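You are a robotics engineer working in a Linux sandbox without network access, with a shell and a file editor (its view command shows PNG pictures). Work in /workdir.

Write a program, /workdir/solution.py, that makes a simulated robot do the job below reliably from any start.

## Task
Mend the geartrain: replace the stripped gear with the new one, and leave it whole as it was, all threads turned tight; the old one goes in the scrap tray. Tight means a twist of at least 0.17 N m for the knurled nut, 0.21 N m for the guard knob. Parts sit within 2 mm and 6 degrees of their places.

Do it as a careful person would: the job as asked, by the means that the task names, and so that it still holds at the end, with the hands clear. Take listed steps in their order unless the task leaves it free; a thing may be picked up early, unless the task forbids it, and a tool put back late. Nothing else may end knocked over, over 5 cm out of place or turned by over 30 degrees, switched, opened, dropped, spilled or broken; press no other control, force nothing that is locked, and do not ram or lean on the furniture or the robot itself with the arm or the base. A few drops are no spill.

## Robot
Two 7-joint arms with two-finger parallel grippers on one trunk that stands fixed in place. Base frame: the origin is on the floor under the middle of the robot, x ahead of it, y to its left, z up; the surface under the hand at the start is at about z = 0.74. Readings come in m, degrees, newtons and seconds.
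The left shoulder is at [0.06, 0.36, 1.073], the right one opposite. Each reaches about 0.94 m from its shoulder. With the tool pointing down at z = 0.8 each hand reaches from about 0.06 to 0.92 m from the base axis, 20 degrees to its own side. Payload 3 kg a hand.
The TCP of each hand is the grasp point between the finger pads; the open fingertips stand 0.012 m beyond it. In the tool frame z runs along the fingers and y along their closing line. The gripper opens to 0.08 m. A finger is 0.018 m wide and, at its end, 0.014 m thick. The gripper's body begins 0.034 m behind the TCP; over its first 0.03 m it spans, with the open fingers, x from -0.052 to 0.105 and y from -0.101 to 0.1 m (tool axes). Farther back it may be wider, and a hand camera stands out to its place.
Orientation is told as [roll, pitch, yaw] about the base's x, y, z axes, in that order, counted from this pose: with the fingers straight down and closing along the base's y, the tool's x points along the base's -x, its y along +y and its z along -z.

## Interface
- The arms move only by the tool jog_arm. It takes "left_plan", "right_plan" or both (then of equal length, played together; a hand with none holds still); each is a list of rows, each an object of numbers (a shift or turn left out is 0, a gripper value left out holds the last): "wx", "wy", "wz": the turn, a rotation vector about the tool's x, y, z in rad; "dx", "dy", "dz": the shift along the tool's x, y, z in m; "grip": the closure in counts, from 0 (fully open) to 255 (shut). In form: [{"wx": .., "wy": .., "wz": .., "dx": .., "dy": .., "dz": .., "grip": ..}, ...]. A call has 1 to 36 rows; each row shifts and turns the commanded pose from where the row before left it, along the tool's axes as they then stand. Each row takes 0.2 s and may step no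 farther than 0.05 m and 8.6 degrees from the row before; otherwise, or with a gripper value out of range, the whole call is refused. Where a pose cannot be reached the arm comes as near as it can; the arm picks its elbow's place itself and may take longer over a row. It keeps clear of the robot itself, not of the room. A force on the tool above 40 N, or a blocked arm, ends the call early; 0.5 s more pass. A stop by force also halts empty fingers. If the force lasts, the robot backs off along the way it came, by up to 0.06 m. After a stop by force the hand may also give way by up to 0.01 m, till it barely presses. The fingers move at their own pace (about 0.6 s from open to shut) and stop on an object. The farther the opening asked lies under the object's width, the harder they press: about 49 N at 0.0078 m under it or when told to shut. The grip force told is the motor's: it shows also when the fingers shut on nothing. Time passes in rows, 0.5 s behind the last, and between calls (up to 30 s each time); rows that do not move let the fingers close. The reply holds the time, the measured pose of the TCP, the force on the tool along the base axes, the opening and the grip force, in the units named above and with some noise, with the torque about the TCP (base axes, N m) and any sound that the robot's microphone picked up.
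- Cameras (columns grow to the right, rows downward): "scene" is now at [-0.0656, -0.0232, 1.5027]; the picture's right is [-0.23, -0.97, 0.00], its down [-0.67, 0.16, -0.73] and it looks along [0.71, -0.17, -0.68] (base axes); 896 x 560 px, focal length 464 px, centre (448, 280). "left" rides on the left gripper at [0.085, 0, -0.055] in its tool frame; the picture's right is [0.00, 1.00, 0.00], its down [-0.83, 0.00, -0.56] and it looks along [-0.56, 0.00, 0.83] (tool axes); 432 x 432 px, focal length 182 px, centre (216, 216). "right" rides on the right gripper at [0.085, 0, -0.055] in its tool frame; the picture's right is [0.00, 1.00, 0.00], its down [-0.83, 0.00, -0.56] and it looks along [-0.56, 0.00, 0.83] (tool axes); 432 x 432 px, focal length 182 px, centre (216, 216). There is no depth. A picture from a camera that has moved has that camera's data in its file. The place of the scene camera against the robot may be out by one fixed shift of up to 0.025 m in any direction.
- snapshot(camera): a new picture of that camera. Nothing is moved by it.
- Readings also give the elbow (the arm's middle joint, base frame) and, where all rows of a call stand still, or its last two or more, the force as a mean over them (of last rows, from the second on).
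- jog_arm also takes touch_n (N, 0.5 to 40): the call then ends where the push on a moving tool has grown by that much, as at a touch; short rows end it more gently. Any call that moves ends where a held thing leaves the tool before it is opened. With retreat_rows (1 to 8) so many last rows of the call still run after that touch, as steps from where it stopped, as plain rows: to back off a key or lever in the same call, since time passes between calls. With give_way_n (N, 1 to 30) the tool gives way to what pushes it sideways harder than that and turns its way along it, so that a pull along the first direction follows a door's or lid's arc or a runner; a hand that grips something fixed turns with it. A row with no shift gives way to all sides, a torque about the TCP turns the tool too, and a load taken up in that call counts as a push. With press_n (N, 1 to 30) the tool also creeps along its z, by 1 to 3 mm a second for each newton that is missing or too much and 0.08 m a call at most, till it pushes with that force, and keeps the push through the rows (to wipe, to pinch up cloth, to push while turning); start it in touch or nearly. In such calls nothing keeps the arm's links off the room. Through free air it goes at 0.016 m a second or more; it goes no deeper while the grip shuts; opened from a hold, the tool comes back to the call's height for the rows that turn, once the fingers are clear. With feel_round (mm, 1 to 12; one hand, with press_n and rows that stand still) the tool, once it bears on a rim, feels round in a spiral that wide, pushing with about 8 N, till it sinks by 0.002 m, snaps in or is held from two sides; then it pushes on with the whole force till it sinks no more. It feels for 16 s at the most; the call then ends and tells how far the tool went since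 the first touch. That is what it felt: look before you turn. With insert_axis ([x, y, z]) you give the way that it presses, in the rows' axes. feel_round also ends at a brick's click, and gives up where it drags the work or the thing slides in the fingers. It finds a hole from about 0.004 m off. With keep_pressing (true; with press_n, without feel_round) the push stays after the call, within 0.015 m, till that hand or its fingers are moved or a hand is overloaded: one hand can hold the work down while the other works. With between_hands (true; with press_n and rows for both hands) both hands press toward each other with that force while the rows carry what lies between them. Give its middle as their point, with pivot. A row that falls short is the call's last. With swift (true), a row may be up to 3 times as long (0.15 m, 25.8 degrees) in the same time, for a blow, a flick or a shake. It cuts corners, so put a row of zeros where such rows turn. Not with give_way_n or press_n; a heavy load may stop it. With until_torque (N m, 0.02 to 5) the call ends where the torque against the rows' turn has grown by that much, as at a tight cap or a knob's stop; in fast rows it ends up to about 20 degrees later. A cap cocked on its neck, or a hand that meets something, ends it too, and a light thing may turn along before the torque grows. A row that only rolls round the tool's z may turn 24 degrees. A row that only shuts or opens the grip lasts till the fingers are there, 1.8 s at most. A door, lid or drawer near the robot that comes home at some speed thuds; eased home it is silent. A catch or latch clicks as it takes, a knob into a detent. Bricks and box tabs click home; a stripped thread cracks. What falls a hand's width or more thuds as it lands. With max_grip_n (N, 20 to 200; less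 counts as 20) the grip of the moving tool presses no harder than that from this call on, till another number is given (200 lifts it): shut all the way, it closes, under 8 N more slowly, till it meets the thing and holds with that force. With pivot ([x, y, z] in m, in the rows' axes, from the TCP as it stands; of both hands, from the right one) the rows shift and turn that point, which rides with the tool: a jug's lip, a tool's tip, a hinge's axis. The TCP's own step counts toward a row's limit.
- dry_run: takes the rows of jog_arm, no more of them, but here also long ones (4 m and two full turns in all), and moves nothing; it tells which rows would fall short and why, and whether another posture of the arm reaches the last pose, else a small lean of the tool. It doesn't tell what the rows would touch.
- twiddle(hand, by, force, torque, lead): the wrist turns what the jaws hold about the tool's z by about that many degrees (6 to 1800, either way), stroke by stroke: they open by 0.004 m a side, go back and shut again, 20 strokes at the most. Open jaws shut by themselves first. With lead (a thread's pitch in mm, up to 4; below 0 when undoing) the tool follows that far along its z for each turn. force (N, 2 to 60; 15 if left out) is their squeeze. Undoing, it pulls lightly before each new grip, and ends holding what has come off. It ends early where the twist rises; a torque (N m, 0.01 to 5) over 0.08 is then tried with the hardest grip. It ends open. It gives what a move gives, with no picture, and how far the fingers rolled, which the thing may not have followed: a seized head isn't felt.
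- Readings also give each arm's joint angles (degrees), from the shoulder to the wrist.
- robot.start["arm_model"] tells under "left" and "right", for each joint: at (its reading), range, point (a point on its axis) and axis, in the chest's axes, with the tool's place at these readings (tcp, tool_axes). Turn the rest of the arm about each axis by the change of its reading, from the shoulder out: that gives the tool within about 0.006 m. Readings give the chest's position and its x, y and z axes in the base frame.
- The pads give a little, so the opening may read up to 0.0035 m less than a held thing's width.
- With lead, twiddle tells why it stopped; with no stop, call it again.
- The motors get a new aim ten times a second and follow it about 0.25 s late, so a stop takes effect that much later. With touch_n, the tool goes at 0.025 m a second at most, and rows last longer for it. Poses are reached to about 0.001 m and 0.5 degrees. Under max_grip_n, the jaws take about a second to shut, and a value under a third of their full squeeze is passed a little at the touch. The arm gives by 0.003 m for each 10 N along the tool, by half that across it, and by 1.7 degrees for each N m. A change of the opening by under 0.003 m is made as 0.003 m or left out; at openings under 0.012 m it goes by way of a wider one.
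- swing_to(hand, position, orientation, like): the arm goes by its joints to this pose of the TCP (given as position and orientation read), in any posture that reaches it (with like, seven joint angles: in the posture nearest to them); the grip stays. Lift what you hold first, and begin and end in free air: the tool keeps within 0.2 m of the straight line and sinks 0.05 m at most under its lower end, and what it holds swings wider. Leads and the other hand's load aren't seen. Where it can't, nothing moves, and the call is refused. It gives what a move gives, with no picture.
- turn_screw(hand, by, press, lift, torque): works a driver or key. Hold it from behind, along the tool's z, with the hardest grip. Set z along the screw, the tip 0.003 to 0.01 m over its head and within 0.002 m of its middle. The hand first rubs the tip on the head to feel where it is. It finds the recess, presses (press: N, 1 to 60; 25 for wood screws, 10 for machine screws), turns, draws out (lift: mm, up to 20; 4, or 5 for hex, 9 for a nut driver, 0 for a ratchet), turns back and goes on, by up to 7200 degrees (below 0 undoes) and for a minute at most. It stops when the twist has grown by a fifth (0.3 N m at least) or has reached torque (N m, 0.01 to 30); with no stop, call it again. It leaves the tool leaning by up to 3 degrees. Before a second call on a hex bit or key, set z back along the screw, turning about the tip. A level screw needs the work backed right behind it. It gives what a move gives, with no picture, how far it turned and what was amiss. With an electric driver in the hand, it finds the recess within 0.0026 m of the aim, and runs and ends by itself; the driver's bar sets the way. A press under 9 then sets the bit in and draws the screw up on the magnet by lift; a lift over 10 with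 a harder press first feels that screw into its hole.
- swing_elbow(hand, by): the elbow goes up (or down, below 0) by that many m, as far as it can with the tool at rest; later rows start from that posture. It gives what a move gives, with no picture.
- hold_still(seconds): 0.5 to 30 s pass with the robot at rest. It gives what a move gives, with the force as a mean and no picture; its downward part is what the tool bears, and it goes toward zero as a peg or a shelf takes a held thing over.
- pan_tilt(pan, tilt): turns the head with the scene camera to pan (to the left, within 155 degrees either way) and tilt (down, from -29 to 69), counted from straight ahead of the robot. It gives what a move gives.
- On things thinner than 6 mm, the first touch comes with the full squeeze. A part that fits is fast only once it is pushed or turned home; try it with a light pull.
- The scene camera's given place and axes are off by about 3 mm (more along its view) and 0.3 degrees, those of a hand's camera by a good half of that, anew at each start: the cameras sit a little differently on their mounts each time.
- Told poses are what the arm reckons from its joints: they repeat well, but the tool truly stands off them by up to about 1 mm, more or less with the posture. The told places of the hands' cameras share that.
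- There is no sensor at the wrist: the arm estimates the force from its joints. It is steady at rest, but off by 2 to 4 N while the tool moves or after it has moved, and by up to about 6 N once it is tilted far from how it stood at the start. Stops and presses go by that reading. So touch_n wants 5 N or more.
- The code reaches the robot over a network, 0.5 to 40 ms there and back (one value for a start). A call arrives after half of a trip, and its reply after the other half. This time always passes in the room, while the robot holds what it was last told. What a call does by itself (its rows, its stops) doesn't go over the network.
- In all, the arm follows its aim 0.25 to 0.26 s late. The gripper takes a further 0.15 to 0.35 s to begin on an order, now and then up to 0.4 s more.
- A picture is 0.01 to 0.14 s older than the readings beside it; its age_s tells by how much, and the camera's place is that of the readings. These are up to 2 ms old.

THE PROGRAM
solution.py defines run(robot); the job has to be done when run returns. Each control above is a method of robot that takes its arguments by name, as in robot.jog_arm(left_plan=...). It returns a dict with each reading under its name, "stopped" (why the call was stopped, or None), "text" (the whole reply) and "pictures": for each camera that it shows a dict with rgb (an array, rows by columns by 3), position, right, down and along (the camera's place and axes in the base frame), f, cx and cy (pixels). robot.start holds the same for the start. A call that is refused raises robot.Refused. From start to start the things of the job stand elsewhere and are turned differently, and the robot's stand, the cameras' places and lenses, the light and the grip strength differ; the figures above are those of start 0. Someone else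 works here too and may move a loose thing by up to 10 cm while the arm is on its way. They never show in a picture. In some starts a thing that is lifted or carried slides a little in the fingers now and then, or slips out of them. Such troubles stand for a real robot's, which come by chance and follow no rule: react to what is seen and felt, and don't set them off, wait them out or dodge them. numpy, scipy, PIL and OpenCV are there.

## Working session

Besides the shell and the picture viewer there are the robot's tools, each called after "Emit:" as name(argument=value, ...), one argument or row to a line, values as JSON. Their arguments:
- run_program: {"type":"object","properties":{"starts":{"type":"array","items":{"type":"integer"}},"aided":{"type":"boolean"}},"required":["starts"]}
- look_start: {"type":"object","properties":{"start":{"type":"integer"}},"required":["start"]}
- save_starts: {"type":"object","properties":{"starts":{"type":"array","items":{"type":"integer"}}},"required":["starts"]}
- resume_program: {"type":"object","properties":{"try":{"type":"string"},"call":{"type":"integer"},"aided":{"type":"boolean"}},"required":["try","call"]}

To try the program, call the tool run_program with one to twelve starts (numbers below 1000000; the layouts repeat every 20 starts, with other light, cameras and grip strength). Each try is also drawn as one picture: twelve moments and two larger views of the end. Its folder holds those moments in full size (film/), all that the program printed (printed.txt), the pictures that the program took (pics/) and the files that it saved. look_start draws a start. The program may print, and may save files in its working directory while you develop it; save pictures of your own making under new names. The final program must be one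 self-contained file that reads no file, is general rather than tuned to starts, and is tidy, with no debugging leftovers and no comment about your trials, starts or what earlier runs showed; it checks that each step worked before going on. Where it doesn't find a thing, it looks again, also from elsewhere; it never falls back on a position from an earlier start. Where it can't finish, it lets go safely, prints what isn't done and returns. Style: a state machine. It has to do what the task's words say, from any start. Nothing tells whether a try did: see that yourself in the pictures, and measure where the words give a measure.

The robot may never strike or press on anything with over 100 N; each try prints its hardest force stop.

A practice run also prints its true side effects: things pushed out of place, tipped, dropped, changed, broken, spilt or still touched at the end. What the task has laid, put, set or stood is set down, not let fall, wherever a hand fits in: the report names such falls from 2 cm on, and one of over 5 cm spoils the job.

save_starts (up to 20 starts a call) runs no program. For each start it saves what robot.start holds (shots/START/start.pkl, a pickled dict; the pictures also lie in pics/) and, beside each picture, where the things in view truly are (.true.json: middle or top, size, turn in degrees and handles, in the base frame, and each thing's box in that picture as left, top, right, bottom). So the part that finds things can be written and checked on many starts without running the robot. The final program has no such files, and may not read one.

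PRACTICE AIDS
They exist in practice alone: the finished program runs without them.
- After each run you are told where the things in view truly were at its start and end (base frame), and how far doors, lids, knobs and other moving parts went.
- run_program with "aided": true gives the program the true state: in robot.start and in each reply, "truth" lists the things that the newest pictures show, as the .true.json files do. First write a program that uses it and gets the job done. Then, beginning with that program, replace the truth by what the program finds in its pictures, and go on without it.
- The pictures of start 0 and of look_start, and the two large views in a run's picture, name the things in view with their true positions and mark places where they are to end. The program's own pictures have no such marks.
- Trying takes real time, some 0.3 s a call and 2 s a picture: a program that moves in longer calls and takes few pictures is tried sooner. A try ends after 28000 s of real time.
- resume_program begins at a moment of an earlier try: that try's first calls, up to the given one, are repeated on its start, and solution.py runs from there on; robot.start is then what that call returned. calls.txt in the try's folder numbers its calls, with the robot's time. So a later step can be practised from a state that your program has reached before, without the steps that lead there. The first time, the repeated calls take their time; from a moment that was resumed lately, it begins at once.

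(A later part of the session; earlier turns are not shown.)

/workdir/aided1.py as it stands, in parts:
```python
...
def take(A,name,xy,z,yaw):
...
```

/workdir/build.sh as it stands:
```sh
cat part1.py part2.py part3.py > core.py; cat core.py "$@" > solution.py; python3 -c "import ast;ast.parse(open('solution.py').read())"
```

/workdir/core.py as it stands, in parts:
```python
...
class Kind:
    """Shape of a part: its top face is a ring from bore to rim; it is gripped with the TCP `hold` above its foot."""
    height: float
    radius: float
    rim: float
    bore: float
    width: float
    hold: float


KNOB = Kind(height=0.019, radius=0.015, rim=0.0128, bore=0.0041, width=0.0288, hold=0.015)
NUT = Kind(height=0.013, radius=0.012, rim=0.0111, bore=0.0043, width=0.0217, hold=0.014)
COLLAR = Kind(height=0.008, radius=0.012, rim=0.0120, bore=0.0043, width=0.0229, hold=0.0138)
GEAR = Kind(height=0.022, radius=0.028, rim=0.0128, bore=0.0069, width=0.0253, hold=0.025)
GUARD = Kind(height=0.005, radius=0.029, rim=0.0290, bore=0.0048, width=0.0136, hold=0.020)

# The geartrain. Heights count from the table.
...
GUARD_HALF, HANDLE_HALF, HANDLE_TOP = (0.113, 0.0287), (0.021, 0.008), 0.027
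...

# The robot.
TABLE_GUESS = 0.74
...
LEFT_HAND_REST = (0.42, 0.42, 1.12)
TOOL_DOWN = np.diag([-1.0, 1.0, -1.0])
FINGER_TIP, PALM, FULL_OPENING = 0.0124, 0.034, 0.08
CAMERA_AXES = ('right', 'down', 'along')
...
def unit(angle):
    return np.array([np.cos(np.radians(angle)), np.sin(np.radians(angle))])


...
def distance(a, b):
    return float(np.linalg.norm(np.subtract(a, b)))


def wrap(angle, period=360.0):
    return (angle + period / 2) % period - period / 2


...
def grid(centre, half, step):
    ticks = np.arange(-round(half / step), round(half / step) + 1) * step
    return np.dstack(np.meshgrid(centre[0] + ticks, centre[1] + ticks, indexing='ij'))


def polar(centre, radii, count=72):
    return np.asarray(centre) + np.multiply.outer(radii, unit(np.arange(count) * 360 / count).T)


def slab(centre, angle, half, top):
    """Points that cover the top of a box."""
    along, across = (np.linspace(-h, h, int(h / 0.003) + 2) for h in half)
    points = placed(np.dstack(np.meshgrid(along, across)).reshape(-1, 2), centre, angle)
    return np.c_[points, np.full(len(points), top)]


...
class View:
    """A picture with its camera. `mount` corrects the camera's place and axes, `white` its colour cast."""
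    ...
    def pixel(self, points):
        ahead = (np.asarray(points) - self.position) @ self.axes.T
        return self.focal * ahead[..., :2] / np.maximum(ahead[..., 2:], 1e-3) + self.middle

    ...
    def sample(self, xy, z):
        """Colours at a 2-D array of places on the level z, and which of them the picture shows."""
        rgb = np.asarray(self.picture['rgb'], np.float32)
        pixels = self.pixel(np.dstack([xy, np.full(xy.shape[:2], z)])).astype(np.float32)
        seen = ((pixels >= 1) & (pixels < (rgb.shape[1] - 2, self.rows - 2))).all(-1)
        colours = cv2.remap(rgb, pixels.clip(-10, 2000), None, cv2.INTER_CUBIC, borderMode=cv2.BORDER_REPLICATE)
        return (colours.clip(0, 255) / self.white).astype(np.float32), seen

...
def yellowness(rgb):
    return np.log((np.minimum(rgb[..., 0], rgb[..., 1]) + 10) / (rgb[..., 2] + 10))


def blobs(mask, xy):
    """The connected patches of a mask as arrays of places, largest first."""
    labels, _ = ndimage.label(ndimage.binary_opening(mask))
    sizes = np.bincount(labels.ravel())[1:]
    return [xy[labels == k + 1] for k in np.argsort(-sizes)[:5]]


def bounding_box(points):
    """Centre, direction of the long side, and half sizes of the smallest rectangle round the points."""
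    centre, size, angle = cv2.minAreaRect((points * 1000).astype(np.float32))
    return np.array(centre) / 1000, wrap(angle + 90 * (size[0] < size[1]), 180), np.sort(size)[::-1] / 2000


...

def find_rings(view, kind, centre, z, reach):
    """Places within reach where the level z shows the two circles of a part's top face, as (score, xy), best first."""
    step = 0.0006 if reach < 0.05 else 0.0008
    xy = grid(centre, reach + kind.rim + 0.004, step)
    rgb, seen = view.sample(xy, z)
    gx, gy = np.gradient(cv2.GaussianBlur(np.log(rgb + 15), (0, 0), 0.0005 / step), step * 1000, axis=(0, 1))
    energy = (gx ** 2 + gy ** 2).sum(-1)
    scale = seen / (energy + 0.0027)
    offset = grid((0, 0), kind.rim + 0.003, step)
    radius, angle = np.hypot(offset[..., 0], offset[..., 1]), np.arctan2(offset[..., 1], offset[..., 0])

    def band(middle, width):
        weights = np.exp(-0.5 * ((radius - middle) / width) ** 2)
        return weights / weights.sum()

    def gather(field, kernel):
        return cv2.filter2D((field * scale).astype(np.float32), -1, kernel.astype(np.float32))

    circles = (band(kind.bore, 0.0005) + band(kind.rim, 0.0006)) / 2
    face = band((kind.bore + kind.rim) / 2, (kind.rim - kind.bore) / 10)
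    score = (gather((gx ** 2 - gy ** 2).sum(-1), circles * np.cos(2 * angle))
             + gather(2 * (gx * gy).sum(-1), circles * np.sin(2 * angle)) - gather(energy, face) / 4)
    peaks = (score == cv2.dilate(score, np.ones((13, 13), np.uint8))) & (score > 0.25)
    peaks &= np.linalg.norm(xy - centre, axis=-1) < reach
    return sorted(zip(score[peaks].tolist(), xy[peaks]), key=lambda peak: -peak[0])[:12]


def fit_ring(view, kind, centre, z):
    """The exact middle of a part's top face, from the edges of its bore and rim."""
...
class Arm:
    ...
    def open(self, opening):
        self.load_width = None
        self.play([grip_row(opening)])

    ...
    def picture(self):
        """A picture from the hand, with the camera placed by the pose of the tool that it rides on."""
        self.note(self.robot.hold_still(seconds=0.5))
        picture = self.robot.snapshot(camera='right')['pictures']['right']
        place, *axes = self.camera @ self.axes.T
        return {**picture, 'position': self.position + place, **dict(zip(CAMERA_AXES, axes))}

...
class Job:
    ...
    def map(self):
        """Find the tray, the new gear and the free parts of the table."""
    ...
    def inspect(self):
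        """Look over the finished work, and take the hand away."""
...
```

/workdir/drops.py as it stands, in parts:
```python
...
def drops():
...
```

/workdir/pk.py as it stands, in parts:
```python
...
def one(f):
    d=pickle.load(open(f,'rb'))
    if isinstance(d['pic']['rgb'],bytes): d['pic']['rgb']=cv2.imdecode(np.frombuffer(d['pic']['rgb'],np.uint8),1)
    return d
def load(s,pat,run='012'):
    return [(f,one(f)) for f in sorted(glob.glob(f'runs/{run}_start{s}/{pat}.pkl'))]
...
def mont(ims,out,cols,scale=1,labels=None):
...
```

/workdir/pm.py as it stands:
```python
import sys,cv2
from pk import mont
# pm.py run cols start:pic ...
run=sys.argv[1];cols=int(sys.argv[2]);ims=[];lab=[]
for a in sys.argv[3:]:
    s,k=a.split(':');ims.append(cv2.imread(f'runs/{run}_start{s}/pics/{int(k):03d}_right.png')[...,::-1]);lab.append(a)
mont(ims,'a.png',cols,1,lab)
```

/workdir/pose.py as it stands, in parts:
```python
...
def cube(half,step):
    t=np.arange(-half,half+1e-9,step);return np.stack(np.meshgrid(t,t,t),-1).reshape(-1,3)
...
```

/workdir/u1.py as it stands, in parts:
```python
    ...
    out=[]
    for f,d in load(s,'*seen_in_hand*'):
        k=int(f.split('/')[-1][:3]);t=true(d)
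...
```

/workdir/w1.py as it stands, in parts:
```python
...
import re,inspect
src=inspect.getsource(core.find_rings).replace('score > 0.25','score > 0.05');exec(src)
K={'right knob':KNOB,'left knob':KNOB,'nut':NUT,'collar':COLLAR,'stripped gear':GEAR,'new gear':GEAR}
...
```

View /workdir/view/a.png

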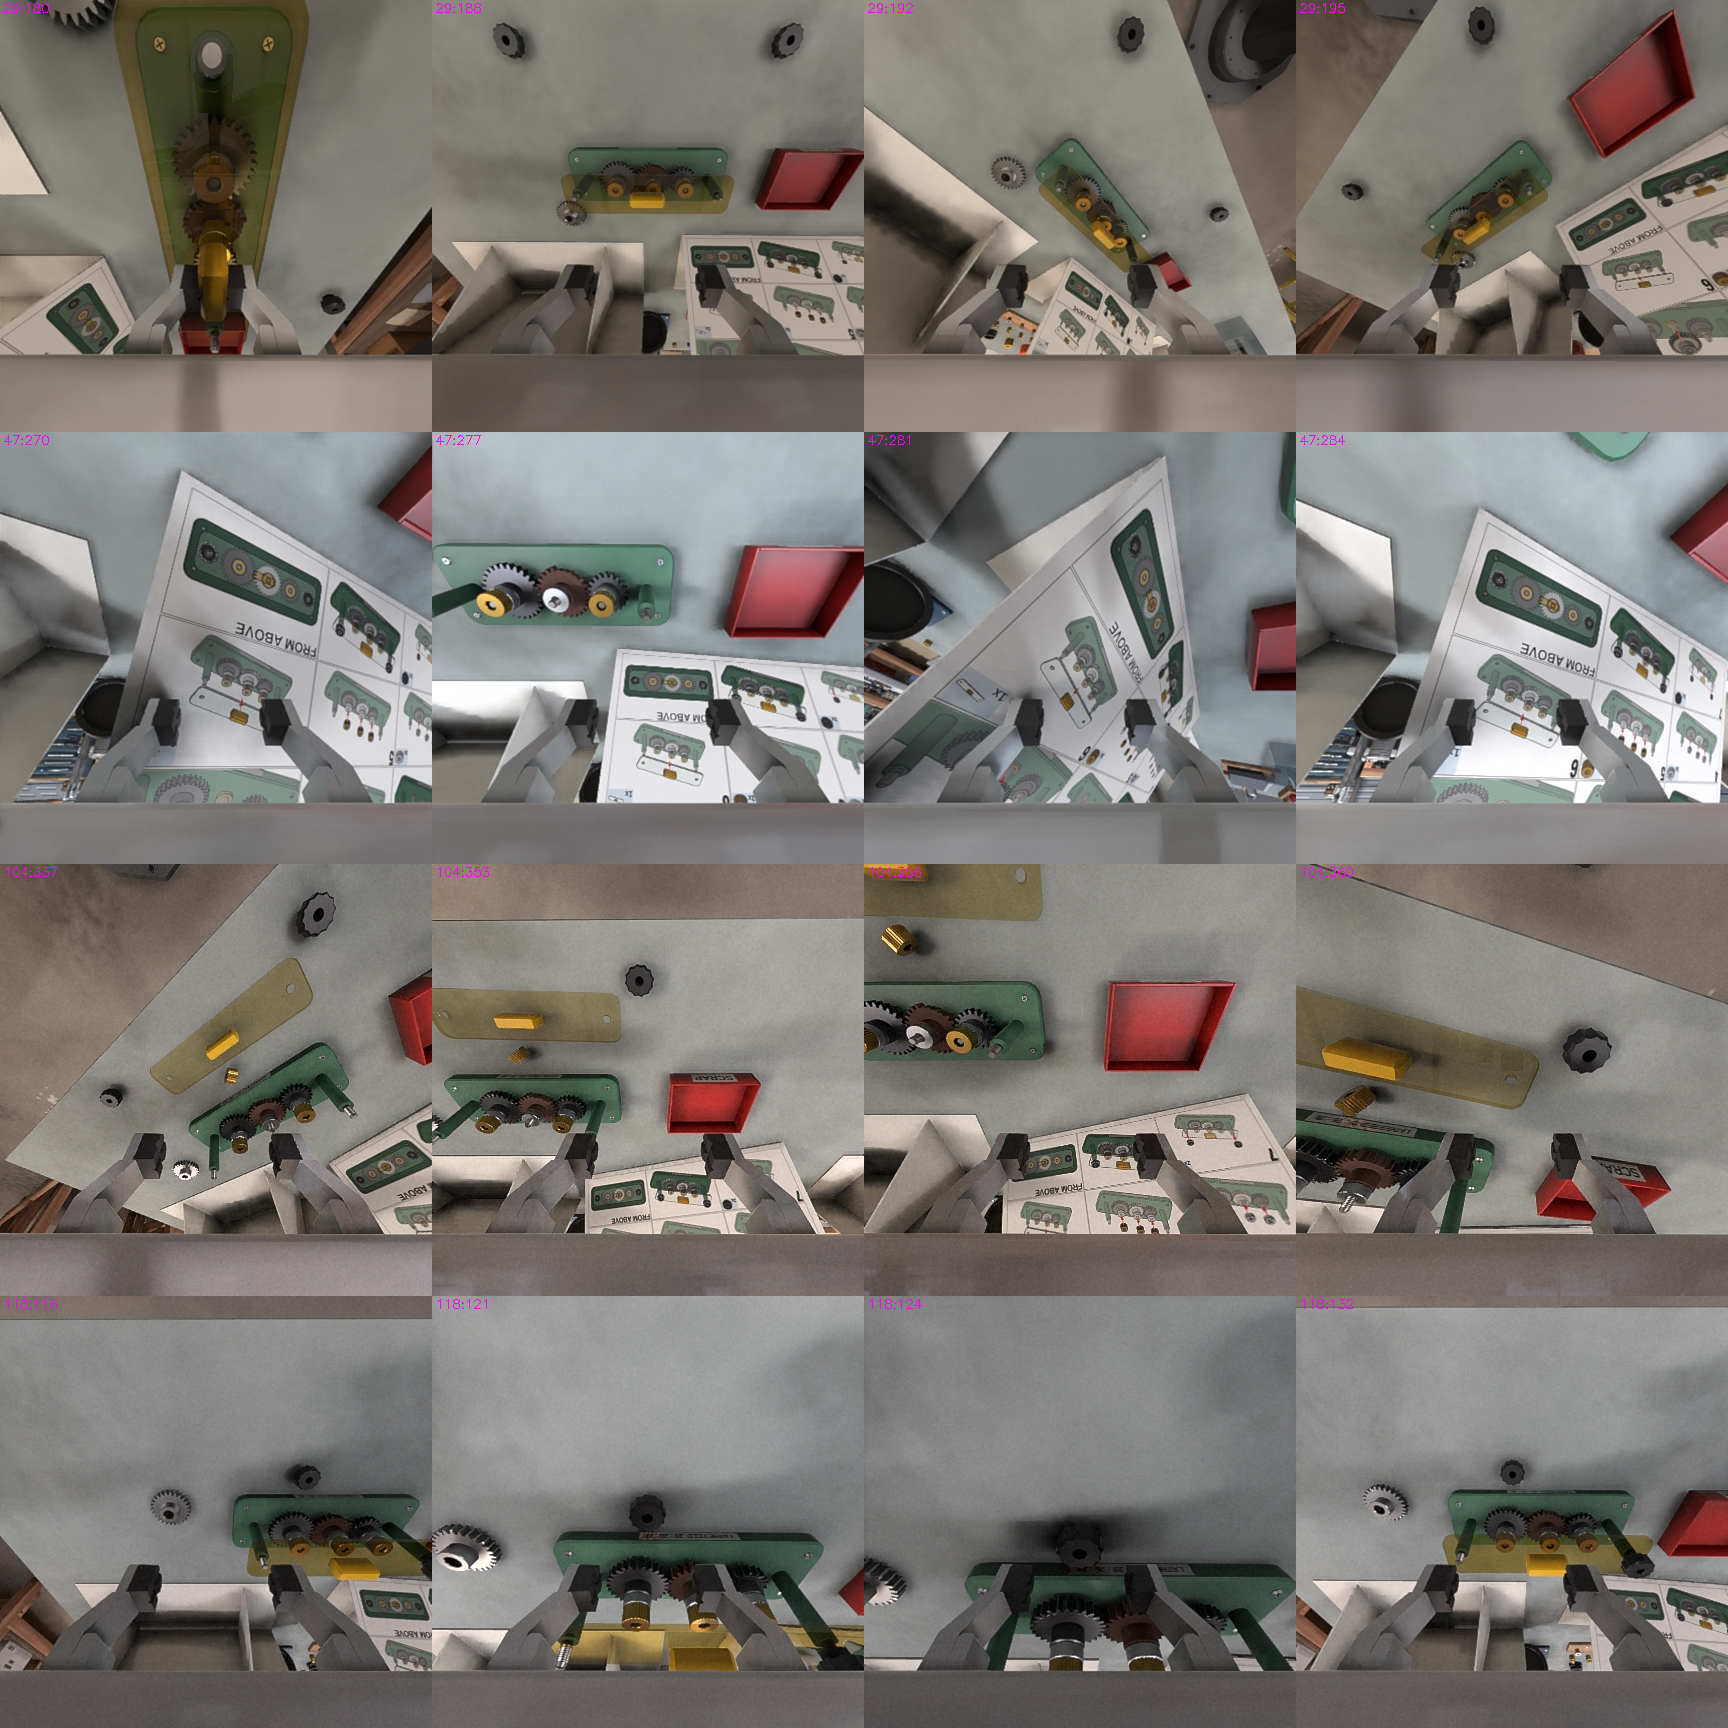

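```bash
cd /workdir && for s in 112 114 116; do ls runs/014_start$s/pics | grep png | tail -14 | tr '\n' ' '; echo; done; cat runs/014_start112/pics/$(ls runs/014_start112/pics | grep json | tail -1)
```

```text
440_right.png 443_right.png 447_right.png 452_right.png 507_right.png 511_right.png 514_right.png 519_right.png 524_right.png 579_right.png 621_right.png 627_right.png 692_right.png 696_right.png 
427_right.png 430_right.png 434_right.png 439_right.png 494_right.png 498_right.png 502_right.png 506_right.png 511_right.png 572_right.png 616_right.png 621_right.png 675_right.png 678_right.png 
438_right.png 443_right.png 500_right.png 504_right.png 507_right.png 511_right.png 516_right.png 524_right.png 529_right.png 532_right.png 536_right.png 541_right.png 597_right.png 600_right.png 
{"position": [0.5802, -0.1302, 0.9852], "right": [0.0034, 1.0, 0.0021], "down": [0.8266, -0.004, 0.5628], "along": [0.5628, -0.0001, -0.8266], "f": 182.1, "cx": 216.0, "cy": 216.0, "age_s": 0.041}
```

```bash
cd /workdir && python3 pm.py 014 3 112:507 112:579 112:692 114:572 116:511 116:516
```

```text
(no output)
```

View /workdir/view/a.png

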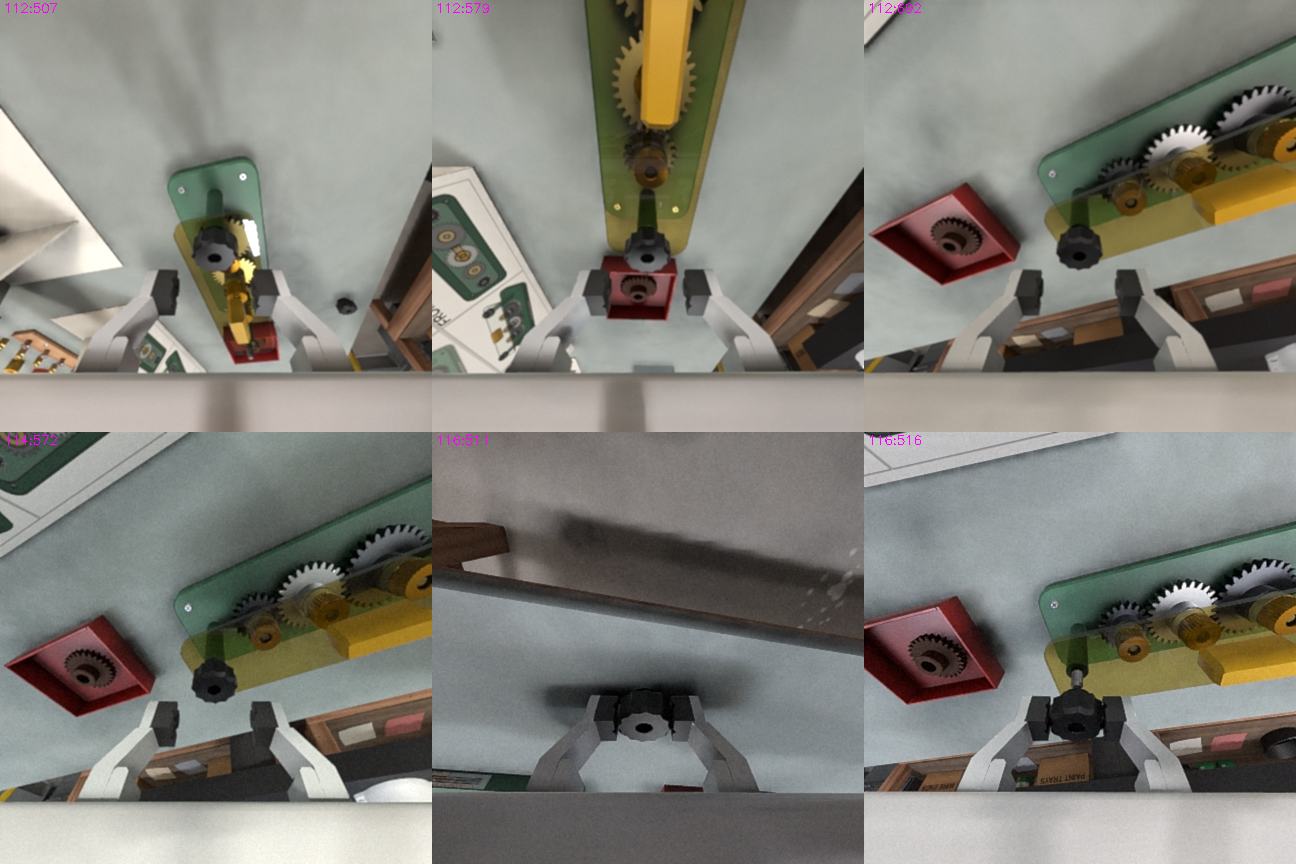

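```bash
cd /workdir && cat >> pk.py <<'EOF'
def pic(run,s,k):
    import json
    p=json.load(open(f'runs/{run}_start{s}/pics/{k:03d}_right.json'));p['rgb']=cv2.imread(f'runs/{run}_start{s}/pics/{k:03d}_right.png')[...,::-1].copy();return p
EOF
cat > w2.py <<'EOF'
from pk import *
import core
from core import *
import inspect
exec(inspect.getsource(core.find_rings).replace('score > 0.25','score > 0.05'))
def tcp(p):
    r,d,a=(np.array(p[k]) for k in CAMERA_AXES);x=-.83*d-.56*a;z=-.56*d+.83*a
    return np.array(p['position'])-.085*x+.055*z,x
for s,k,dz in ((112,579,-.026),(114,572,-.026),(116,511,.004),(116,516,.004)):
    p=pic('014',s,k);t,x=tcp(p)
    for rows in (262,362):
        v=View(p,rows=rows);z=t[2]+dz;r=find_rings(v,KNOB,t[:2],z,.014)
        print(s,k,rows,[(round(a,2),((b-t[:2])@x[:2]*1e3).round(1)) for a,b in r[:3]],((fit_ring(v,KNOB,r[0][1],z)-t[:2])@x[:2]*1e3).round(1))
R=[]
for s in range(20):
    for f,d in load(s,'*seen_in_hand*'):
        if 'knob' in d['part']['name']:
            v=View(d['pic'],d['mount'],d['white'],362);z=d['p'][2]+.004;r=find_rings(v,KNOB,d['p'][:2],z,.014)
            R.append((round(r[0][0],2),round(r[1][0],2) if len(r)>1 else 0))
print(sorted(R)[:12],max(r[1] for r in R))
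EOF
python3 w2.py
```

```text
112 579 262 [(0.28, np.float64(-2.4)), (0.13, np.float64(-2.2)), (0.1, np.float64(9.1))] -2.6
112 579 362 [(0.6, np.float64(-3.0)), (0.21, np.float64(-5.2)), (0.11, np.float64(-7.4))] -2.5
114 572 262 [(0.3, np.float64(-2.1)), (0.06, np.float64(0.0))] -2.1
114 572 362 [(0.56, np.float64(-2.1))] -2.1Traceback (most recent call last):
  File "/workdir/w2.py", line 13, in <module>
    print(s,k,rows,[(round(a,2),((b-t[:2])@x[:2]*1e3).round(1)) for a,b in r[:3]],((fit_ring(v,KNOB,r[0][1],z)-t[:2])@x[:2]*1e3).round(1))
                                                                                                    ~^^^
IndexError: list index out of range
```

```bash
cd /workdir && sed -i 's/for rows in (262,362)/for rows in (362,)/' w2.py && python3 w2.py | sed 's/np.float64//g'
```

```text
112 579 362 [(0.6, (-3.0)), (0.21, (-5.2)), (0.11, (-7.4))] -2.5
114 572 362 [(0.56, (-2.1))] -2.1
116 511 362 [(0.61, (4.0)), (0.11, (-4.5)), (0.07, (0.6))] 4.1
116 516 362 [(0.24, (4.5))] 4.5
[(0.37, 0.13), (0.38, 0.06), (0.4, 0.07), (0.42, 0), (0.42, 0.07), (0.42, 0.08), (0.42, 0.12), (0.43, 0.13), (0.45, 0), (0.45, 0.06), (0.45, 0.06), (0.45, 0.09)] 0.22
```

```bash
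cd /workdir && cat > w3.py <<'EOF'
from drops import *
from core import *
D=[e for e in drops() if e['name']=='guard'];ims=[];lab=[]
for e in D:
    print(e['s'],e['t']['centre'],e['t']['yaw'],e['t']['tilt'])
    d=one(e['high'][1]);v=View(d['pic'],d['mount'],d['white'])
    ims.append(d['pic']['rgb'][:280]);lab.append(f"{e['s']} {e['t']['tilt']}")
    if e['s'] in (0,1,2,3): ims.append((yellowness(d['pic']['rgb'][:280]/d['white']).clip(0,1.5)*170));lab.append('')
mont(ims,'a.png',4,1,lab)
print(D[0]['t'])
EOF
python3 w3.py
```

```text
0 [0.574, -0.23, 0.754] -92.0 0
1 [0.483, -0.021, 0.759] -85.0 11
2 [0.586, -0.21, 0.754] -64.0 135
3 [0.627, -0.081, 0.812] -90.0 31
4 [0.606, -0.163, 0.765] -99.0 26
6 [0.599, -0.184, 0.772] -67.0 139
12 [0.61, -0.129, 0.778] -91.0 10
14 [0.61, -0.232, 0.796] -92.0 93
15 [0.642, -0.13, 0.775] -85.0 4
16 [0.635, -0.145, 0.788] -94.0 19
{'name': 'gear guard', 'centre': [0.574, -0.23, 0.754], 'size': [0.226, 0.058, 0.027], 'yaw': -92.0, 'tilt': 0, 'foot_top_z': [0.74, 0.767]}
```

View /workdir/view/a.png

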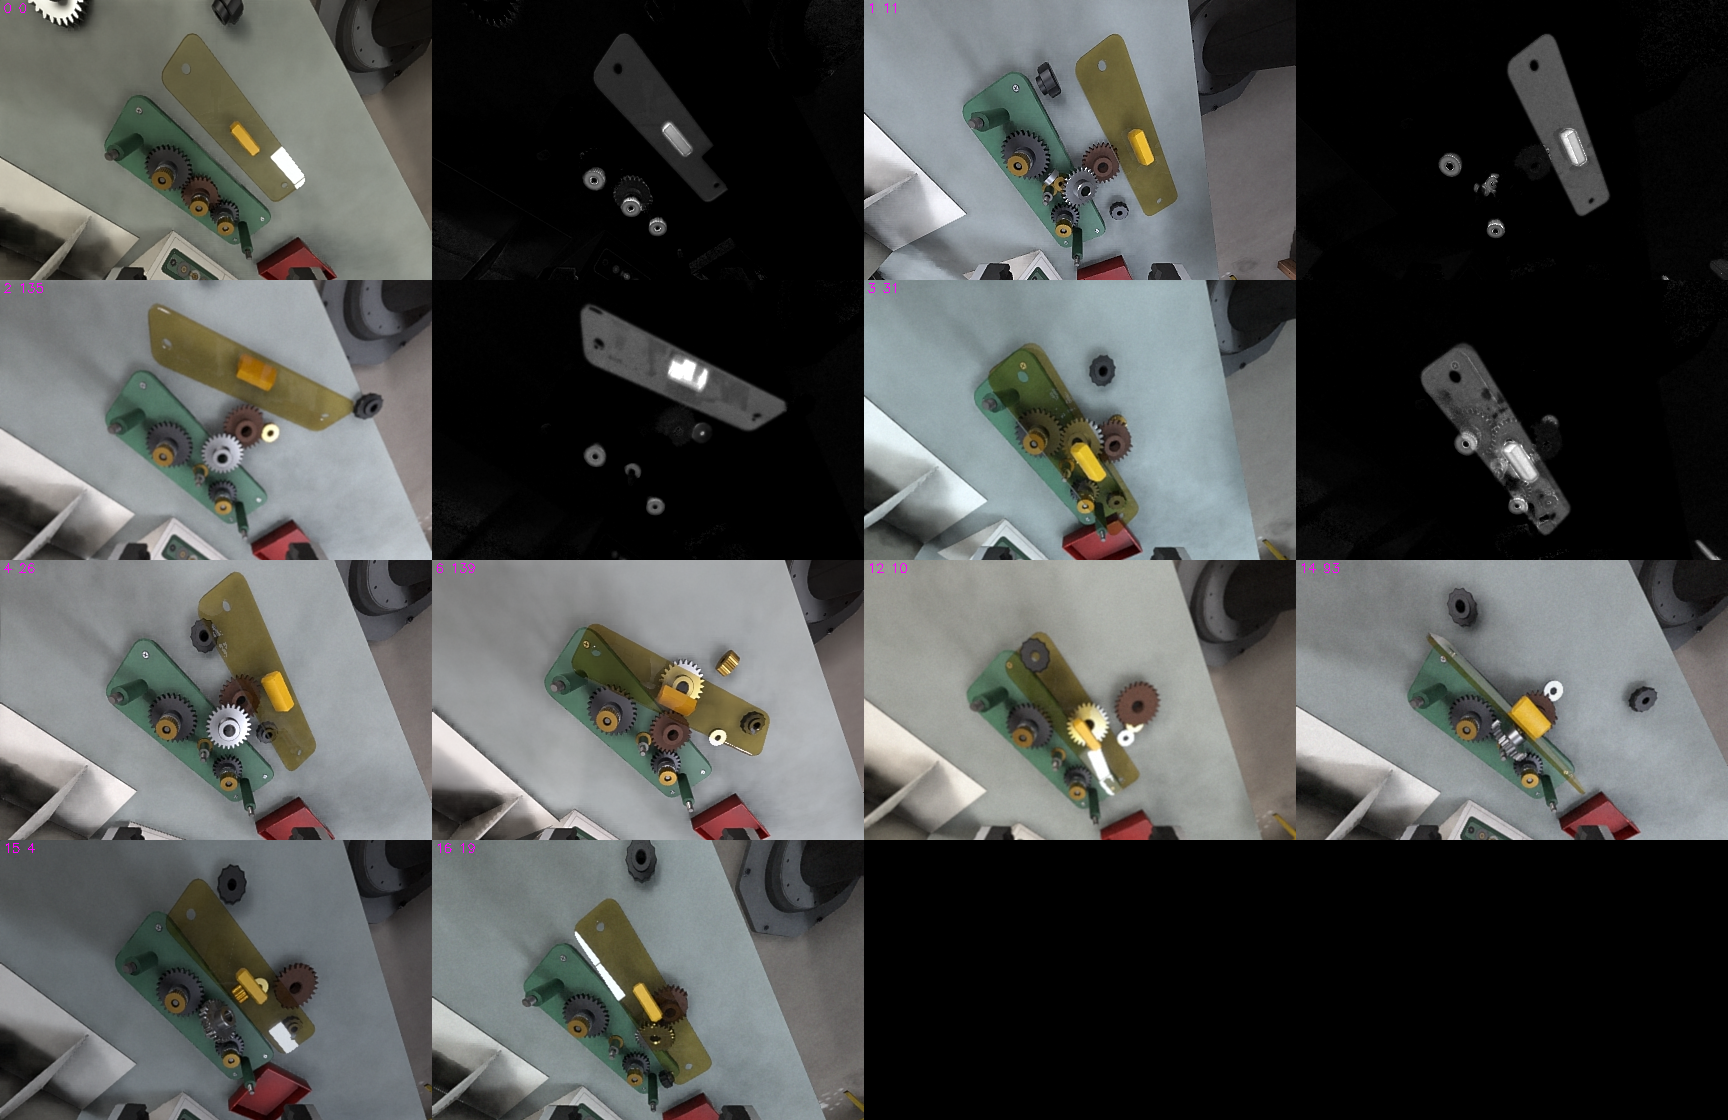

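```bash
cd /workdir && cat > w4.py <<'EOF'
from drops import *
from core import *
import time
def guard_points():
    def rim(grow):
        half=np.add(GUARD_HALF,grow)
        along,across=np.linspace(-.1,.1,12),np.linspace(-.018,.018,4)
        pts=[(a,s*half[1]) for a in along for s in (-1,1)]+[(s*half[0],a) for a in across for s in (-1,1)]
        return np.c_[pts,np.full(len(pts),GUARD.height/2)]
    handle=[(a,b,c) for a in (-.018,0,.018) for b in (-.005,.005) for c in (.009,.024)]
    return rim(-.003),rim(-.014),rim(.005),np.array(handle)
def find_guard(views,centre,angle):
    maps=[]
    for view in views:
        tint=cv2.GaussianBlur(yellowness(view.picture['rgb']/view.white),(0,0),1.0)
        m=np.stack([np.clip((tint-.15)/.1,-1,1),np.clip((tint-TH)/.2,-1,1)]);m[:,view.rows:]=0
        maps.append(m)
    inner,middle,outer,handle=guard_points()
    points=np.vstack([inner,middle,outer,handle]);n=len(inner)
    layer=np.r_[np.zeros(3*n),np.ones(len(handle))]
    weights=np.r_[np.full(n,.35/n),np.full(n,.15/n),np.full(n,-.25/n),np.full(len(handle),.25/len(handle))]
    def score(poses):
        axes=Rotation.from_euler('xyz',poses[:,3:],degrees=True).as_matrix()
        world=poses[:,None,:3]+points@axes.transpose(0,2,1)
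        total=0
        for view,m in zip(views,maps):
            px=view.pixel(world)
            total=total+ndimage.map_coordinates(m,[np.broadcast_to(layer,px.shape[:2]),px[...,1],px[...,0]],order=1)@weights
        return total/len(views)
    rng=np.random.default_rng(0);out=[]
    for roll in range(-135,181,45):
        best=np.r_[centre,roll,0,angle][None]
        for spread in np.geomspace(1,.02,25):
            tries=np.vstack([best,best[rng.integers(len(best),size=200)]+spread*rng.normal(size=(200,6))*(.025,.025,.025,25,12,15)])
            s=score(tries);best=tries[np.argsort(-s)[:10]]
        out.append((s.max(),best[0]))
    return sorted(out,key=lambda o:-o[0])
TH=.85;KEY_='high'
exec(' '.join(sys.argv[1:]))
for e in drops():
    if e['name']!='guard': continue
    ds=[one(f) for f in e[KEY_]];views=[View(d['pic'],d['mount'],d['white'],262) for d in ds];t0=time.time()
    xy=grid(ds[0]['p'][:2],.25,.003);z=ds[0]['table']+.03
    yellow=np.mean([(yellowness(v.sample(xy,z)[0])>.2)&v.sample(xy,z)[1] for v in views],axis=0)>.5
    c,a,_=bounding_box(blobs(yellow,xy)[0])
    r=find_guard(views,np.r_[c,z],a);sc,p=r[0];R=Rotation.from_euler('xyz',p[3:],degrees=True).as_matrix()
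    mid=p[:3]+R@(0,0,.0135)
    other=[x[0] for x in r if abs(wrap(x[1][3]-p[3]))>20]
    print(e['s'],'true',e['t']['tilt'],e['t']['yaw'],'got',round(np.degrees(np.arccos(R[2,2]))),round(wrap(p[5]+90,180)-90),((mid-e['t']['centre'])*1e3).round(1),round(sc,2),round(max(other,default=0),2),round(time.time()-t0,1))
EOF
export OMP_NUM_THREADS=1; python3 w4.py; python3 w4.py "KEY_='close'"
```

```text
0 true 0 -92.0 got 2 -92 [-0.  -0.5 -0.8] 0.61 0.51 1.3
1 true 11 -85.0 got 5 -85 [-0.3  0.3  1.2] 0.92 0.64 1.2
2 true 135 -64.0 got 141 -64 [ 1.6 -0.4  2.2] 0.89 0.66 1.2
3 true 31 -90.0 got 27 -90 [-0.5  0.2  0.6] 0.9 0.68 1.1
4 true 26 -99.0 got 22 -99 [-0.7  0.3 -2.6] 0.93 0.62 1.1
6 true 139 -67.0 got 143 -66 [-1.4 -0.5  1. ] 0.82 0.53 1.4
12 true 10 -91.0 got 12 -91 [-1.7  0.1 -0.8] 0.53 0.41 1.4
14 true 93 -92.0 got 96 -92 [1.9 0.8 0.5] 0.56 0.26 1.3
15 true 4 -85.0 got 3 -85 [-0.7 -0.4  1.9] 0.72 0.61 1.3
16 true 19 -94.0 got 18 -94 [-0.2  0.8  3.3] 0.78 0.67 1.3
0 true 0 -92.0 got 1 -92 [ 0.1 -0.4 -0.4] 0.7 0.56 1.6
1 true 11 -85.0 got 9 -85 [-0.9  0.7  1.9] 0.76 0.58 1.5
2 true 135 -64.0 got 137 -64 [ 0.8  0.9 -0.8] 0.65 0.36 1.5
3 true 31 -90.0 got 28 -90 [-0.2  0.6  1.1] 0.67 0.5 1.7
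4 true 26 -99.0 got 22 -99 [ 0.5 -0.6  0. ] 0.87 0.64 1.6
6 true 139 -67.0 got 142 -66 [-0.9 -1.2  1.1] 0.79 0.59 1.6
12 true 10 -91.0 got 10 -91 [-0.7  0.8  0.2] 0.53 0.38 1.6
14 true 93 -92.0 got 93 -92 [1.9 0.9 0.6] 0.56 0.32 1.5
15 true 4 -85.0 got 4 -85 [ 1.4 -0.7  0.2] 0.75 0.56 1.5
16 true 19 -94.0 got 17 -94 [-0.9  0.3  0.1] 0.77 0.58 1.6
```

```bash
cd /workdir && python3 - <<'EOF'
s=open('part1.py').read()
s=s.replace('''    """Shape of a part: its top face is a ring from bore to rim; it is gripped with the TCP `hold` above its foot."""
    height: float
    radius: float
    rim: float
    bore: float
    width: float
    hold: float


KNOB = Kind(height=0.019, radius=0.015, rim=0.0128, bore=0.0041, width=0.0288, hold=0.015)
NUT = Kind(height=0.013, radius=0.012, rim=0.0111, bore=0.0043, width=0.0217, hold=0.014)
COLLAR = Kind(height=0.008, radius=0.012, rim=0.0120, bore=0.0043, width=0.0229, hold=0.0138)
GEAR = Kind(height=0.022, radius=0.028, rim=0.0128, bore=0.0069, width=0.0253, hold=0.025)
GUARD = Kind(height=0.005, radius=0.029, rim=0.0290, bore=0.0048, width=0.0136, hold=0.020)
''','''    """Shape of a part. Its top face is a ring from bore to rim; it is gripped with the TCP `hold` above its foot.

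    A round part is a stack of drums (radius, bottom, top).
    """
    height: float
    radius: float
    rim: float
    bore: float
    width: float
    hold: float
    drums: tuple = ()


KNOB = Kind(height=0.019, radius=0.015, rim=0.0128, bore=0.0041, width=0.0288, hold=0.015,
            drums=((0.009, 0, 0.006), (0.0142, 0.006, 0.018)))
NUT = Kind(height=0.013, radius=0.012, rim=0.0111, bore=0.0043, width=0.0217, hold=0.014, drums=((0.0113, 0, 0.013),))
COLLAR = Kind(height=0.008, radius=0.012, rim=0.0120, bore=0.0043, width=0.0229, hold=0.0138, drums=((0.012, 0, 0.008),))
GEAR = Kind(height=0.022, radius=0.028, rim=0.0128, bore=0.0069, width=0.0253, hold=0.025,
            drums=((0.026, 0, 0.010), (0.0128, 0.010, 0.022)))
GUARD = Kind(height=0.005, radius=0.029, rim=0.0290, bore=0.0048, width=0.0136, hold=0.020)
''')
s=s.replace('''def find_rings(view, kind, centre, z, reach):''','''def find_rings(view, kind, centre, z, reach, least=0.3):''').replace("(score > 0.25)","(score > least)")
s=s.replace('''def slab(centre''','''def cube(half, step):
    ticks = np.arange(-round(half / step), round(half / step) + 1) * step
    return np.stack(np.meshgrid(ticks, ticks, ticks), -1).reshape(-1, 3)


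def sphere(count):
    """Directions spread evenly, from straight up to straight down."""
    z = 1 - (2 * np.arange(count) + 1) / count
    return np.c_[np.sqrt(1 - z ** 2)[:, None] * unit(137.508 * np.arange(count)).T, z]


def normalised(vectors):
    return vectors / np.linalg.norm(vectors, axis=-1, keepdims=True)


def frames_about(axes, toward):
    """Rotations whose z axes are the given ones, with x as near to `toward` as can be."""
    across = normalised(np.cross(axes, np.add(toward, 1e-6)))
    return np.stack([np.cross(across, axes), across, axes], -1)


def slab(centre''')
open('part1.py','w').write(s)
open('part1b.py','w').write('''

# ------------------------------------------------------------------------------- parts in any attitude

@dataclass
class Pose:
    """How a part lies: the middle of its body, its own axes as columns, and how plainly it showed."""
    centre: np.ndarray
    axes: np.ndarray
    score: float = 1.0

    @property
    def tilt(self):
        return np.degrees(np.arccos(np.clip(self.axes[2, 2], -1, 1)))


def edge_field(view, spread):
    """The picture's edges at twice its size, as complex numbers of twice their direction."""
    rgb = cv2.resize(np.asarray(view.picture['rgb'], np.float32), None, fx=2, fy=2, interpolation=cv2.INTER_CUBIC)
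    gy, gx = np.gradient(cv2.GaussianBlur(np.log(rgb.clip(0) + 15), (0, 0), 1.0), 0.5, axis=(0, 1))
    field = ((gx + 1j * gy) ** 2).sum(-1) / ((gx ** 2 + gy ** 2).sum(-1) + 0.002)
    field[2 * view.rows:] = 0
    return (ndimage.gaussian_filter(field.real, spread) + 1j * ndimage.gaussian_filter(field.imag, spread)).astype(np.complex64)


def edge_pieces(kind):
    """Both ends of short pieces of a round part's edges, for a viewer who looks along its x-z plane."""
    def circle(radius, z, count):
        points = np.c_[polar((0, 0), radius, count), np.full(count, z)]
        return np.stack([points, np.roll(points, -1, 0)], 1)

    pieces = [circle(kind.bore, z, 10) for z in (0, kind.height)]
    for radius, bottom, top in kind.drums:
        if radius > 2 * kind.rim:
            pieces += [circle(radius, z, 30)[:, :1] * ((0.93, 0.93, 1), (1.07, 1.07, 1)) for z in (bottom, top)]
        else:
            flanks = [np.c_[np.zeros(4), np.full(4, side), np.linspace(bottom, top, 4)] for side in (radius, -radius)]
            pieces += [circle(radius, z, 20) for z in (bottom, top)] + [np.stack([f[:-1], f[1:]], 1) for f in flanks]
    return np.vstack(pieces)


def outlines(kind, centre, axes, camera):
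    """The edge pieces of a round part at `centre` for each of the axes, and which of them the camera sees."""
    pieces, sight = edge_pieces(kind), normalised(camera - centre)
    frames = frames_about(axes, sight)
    rays = pieces.mean(1)[None, :, None] + (sight @ frames)[:, None, None] * np.arange(0.001, 0.04, 0.0025)[:, None]
    reach, z = np.hypot(rays[..., 0], rays[..., 1]), rays[..., 2]
    hidden = [(reach < radius + (0.0027 if radius > 2 * kind.rim else -0.0003)) & (z > bottom + 0.0001) & (z < top - 0.0001)
              for radius, bottom, top in kind.drums]
    return centre + np.einsum('pek,ajk->apej', pieces - (0, 0, kind.height / 2), frames), ~np.any(hidden, axis=(0, 3))


def agreement(views, fields, kind, centre, axes, shifts):
    """How well the pictures' edges follow a round part's outline, for each of the axes and each shift of its centre."""
    total, lengths = 0, 0
    for view, field in zip(views, fields):
        ends, shown = outlines(kind, centre, axes, view.position)
        pixels = 2 * view.pixel(ends) + 0.5
        run = (pixels[:, :, 1] - pixels[:, :, 0]) @ (1, 1j) + 1e-9
        length = abs(run) * distance(view.position, centre) * shown
        weights = (-(run.conj() / abs(run)) ** 2 * length).astype(np.complex64)
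        index = (np.round(pixels.mean(2)) @ (1, field.shape[1])).astype(np.int32)
        moved = (np.round(2 * (view.pixel(centre + shifts) - view.pixel(centre))) @ (1, field.shape[1])).astype(np.int32)
        total = total + (weights[:, None] @ field.take(index[:, :, None] + moved, mode='clip'))[:, 0].real
        lengths = lengths + length.sum(1)[:, None]
    return total / np.sqrt(lengths * lengths.mean())


def find_round_poses(views, kind, tiles, known):
    """The likeliest poses of a round part within the tiles, away from the known places, best first."""
    coarse, fine = ([edge_field(view, spread) for view in views] for spread in (2.0, 0.8))
    busy = np.min([ndimage.map_coordinates(ndimage.maximum_filter(abs(field), 25), 2 * view.pixel(tiles).T[::-1], order=0)
                   for view, field in zip(views, coarse)], axis=0)
    axes, shifts, guesses = sphere(100)[:50 * len(kind.drums)], cube(TILE / 2 - 0.0015, 0.003), []
    for tile in tiles[busy > 0.4]:
        scores = agreement(views, coarse, kind, tile, axes, shifts)
        scores[:, np.linalg.norm((tile + shifts)[:, None] - known, axis=-1).min(1) < 0.009] = -1
        for _ in range(2):
            i, j = np.unravel_index(scores.argmax(), scores.shape)
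            guesses.append((scores[i, j], tile + shifts[j], axes[i]))
            scores[axes @ axes[i] > 0.5] = -1
    poses = []
    for _, centre, axis in sorted(guesses, key=lambda guess: -guess[0])[:12]:
        for step, spread, fields in ((0.0012, 0.25, coarse), (0.0008, 0.15, fine), (0.0004, 0.06, fine)):
            axes, shifts = normalised(axis + spread * np.vstack([np.zeros(3), sphere(24)])), cube(2 * step, step)
            scores = agreement(views, fields, kind, centre, axes, shifts)
            i, j = np.unravel_index(scores.argmax(), scores.shape)
            centre, axis = centre + shifts[j], axes[i]
        if np.linalg.norm(centre - known, axis=1).min() > 0.006:
            poses.append(Pose(centre, frames_about(-axis if len(kind.drums) == 1 and axis[2] < 0 else axis, UP), scores.max()))
    return sorted(poses, key=lambda pose: -pose.score)


def body_colour(views, kind, pose):
    """The typical colour of a round part."""
    points = pose.centre + np.c_[polar((0, 0), 0.7 * kind.rim, 16), np.zeros(16)] @ pose.axes.T
    colours = [cv2.remap(np.asarray(view.picture['rgb'], np.float32), view.pixel(points)[None].astype(np.float32), None,
                         cv2.INTER_LINEAR)[0] / view.white for view in views]
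    return np.median(np.vstack(colours), axis=0)


def find_guard_pose(views, centre, angle):
    """The pose that best lays the guard's plate over the pale yellow of the pictures and its handle over the deep yellow."""
    def rim(grown):
        length, width = np.add(GUARD_HALF, grown)
        return [(side * x, side * y, 0) for side in (-1, 1) for x, y in
                [(x, width) for x in np.linspace(-0.1, 0.1, 12)] + [(length, y) for y in np.linspace(-0.018, 0.018, 4)]]

    handle = [(x, y, z) for x in (-0.018, 0, 0.018) for y in (-0.005, 0.005) for z in (0.0065, 0.0215)]
    groups = ((rim(-0.003), 0.35, 0), (rim(-0.014), 0.15, 0), (rim(0.005), -0.25, 0), (handle, 0.25, 1))
    points = np.vstack([group for group, _, _ in groups])
    weights, layers = np.vstack([[(weight / len(group), layer)] * len(group) for group, weight, layer in groups]).T
    masks = []
    for view in views:
        tint = cv2.GaussianBlur(yellowness(view.picture['rgb'][:view.rows] / view.white), (0, 0), 1.0)
        masks.append(np.clip([(tint - 0.15) / 0.1, (tint - 0.85) / 0.2], -1, 1))

    def turned(tries):
        return Rotation.from_euler('xyz', tries[..., 3:], degrees=True).as_matrix()

    def overlap(tries):
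        world = tries[:, None, :3] + points @ turned(tries).transpose(0, 2, 1)
        return np.mean([ndimage.map_coordinates(mask, np.broadcast_arrays(layers, *np.moveaxis(view.pixel(world), -1, 0)[::-1]),
                                                order=1) @ weights for view, mask in zip(views, masks)], axis=0)

    random, poses = np.random.default_rng(0), []
    for roll in range(-135, 181, 45):
        best = np.r_[centre, roll, 0, angle][None]
        for spread in np.geomspace(1, 0.02, 25):
            steps = spread * random.normal(size=(200, 6)) * (0.025, 0.025, 0.025, 25, 12, 15)
            tries = np.vstack([best, random.choice(best, 200) + steps])
            scores = overlap(tries)
            best = tries[np.argsort(-scores)[:10]]
        poses.append(Pose(best[0, :3], turned(best[0]), scores.max()))
    return max(poses, key=lambda pose: pose.score)
''')
s=open('part1.py').read()
s=s.replace("TOOL_DOWN = np.diag([-1.0, 1.0, -1.0])","UP, TOOL_DOWN = np.array([0.0, 0.0, 1.0]), np.diag([-1.0, 1.0, -1.0])")
s=s.replace("# The robot.","# A lost part is looked for in cubes of this size.\nTILE = 0.021\n\n# The robot.")
open('part1.py','w').write(s)
EOF
sed -i 's/cat part1.py part2.py/cat part1.py part1b.py part2.py/' build.sh && sh build.sh
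cat > w5.py <<'EOF'
from drops import *
from core import *
import time
from multiprocessing import Pool
cv2.setNumThreads(1)
K={'right knob':KNOB,'left knob':KNOB,'nut':NUT,'collar':COLLAR,'stripped gear':GEAR,'new gear':GEAR}
def go(e):
    ds=[one(f) for f in e['close']];views=[View(d['pic'],d['mount'],d['white'],262) for d in ds]
    c=np.array(e['t']['centre']);table=ds[0]['table'];out=[]
    known=np.unique([t['centre'] for d in ds for t in d['truth'] if 'centre' in t and distance(t['centre'],c)>.003 and 'guard'!=t['name'][5:]],axis=0)
    tiles=np.array([np.r_[xy,z] for xy in grid(np.array(ds[0]['part']['xy']),.042,.021).reshape(-1,2) for z in table+np.arange(.012,.1 if c[2]>.765 else .04,.021)])
    for n in ('right knob','nut','collar','new gear'):
        t0=time.time();kind=K[n]
        ps=find_round_poses(views,kind,tiles,known)
        out.append((n,time.time()-t0,[(p.centre,p.axes,p.score,body_colour(views,kind,p)) for p in ps]))
    return dict(s=e['s'],name=e['name'],t=e['t'],known=known,out=out)
D=[e for e in drops() if e['name']!='guard']
with Pool(2) as p: R=p.map(go,D,1)
pickle.dump(R,open('w5.pkl','wb'))
EOF
export OMP_NUM_THREADS=1; time timeout 570 python3 w5.py
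```

```text
real	4m38.107s
user	7m59.083s
sys	0m59.694s
```

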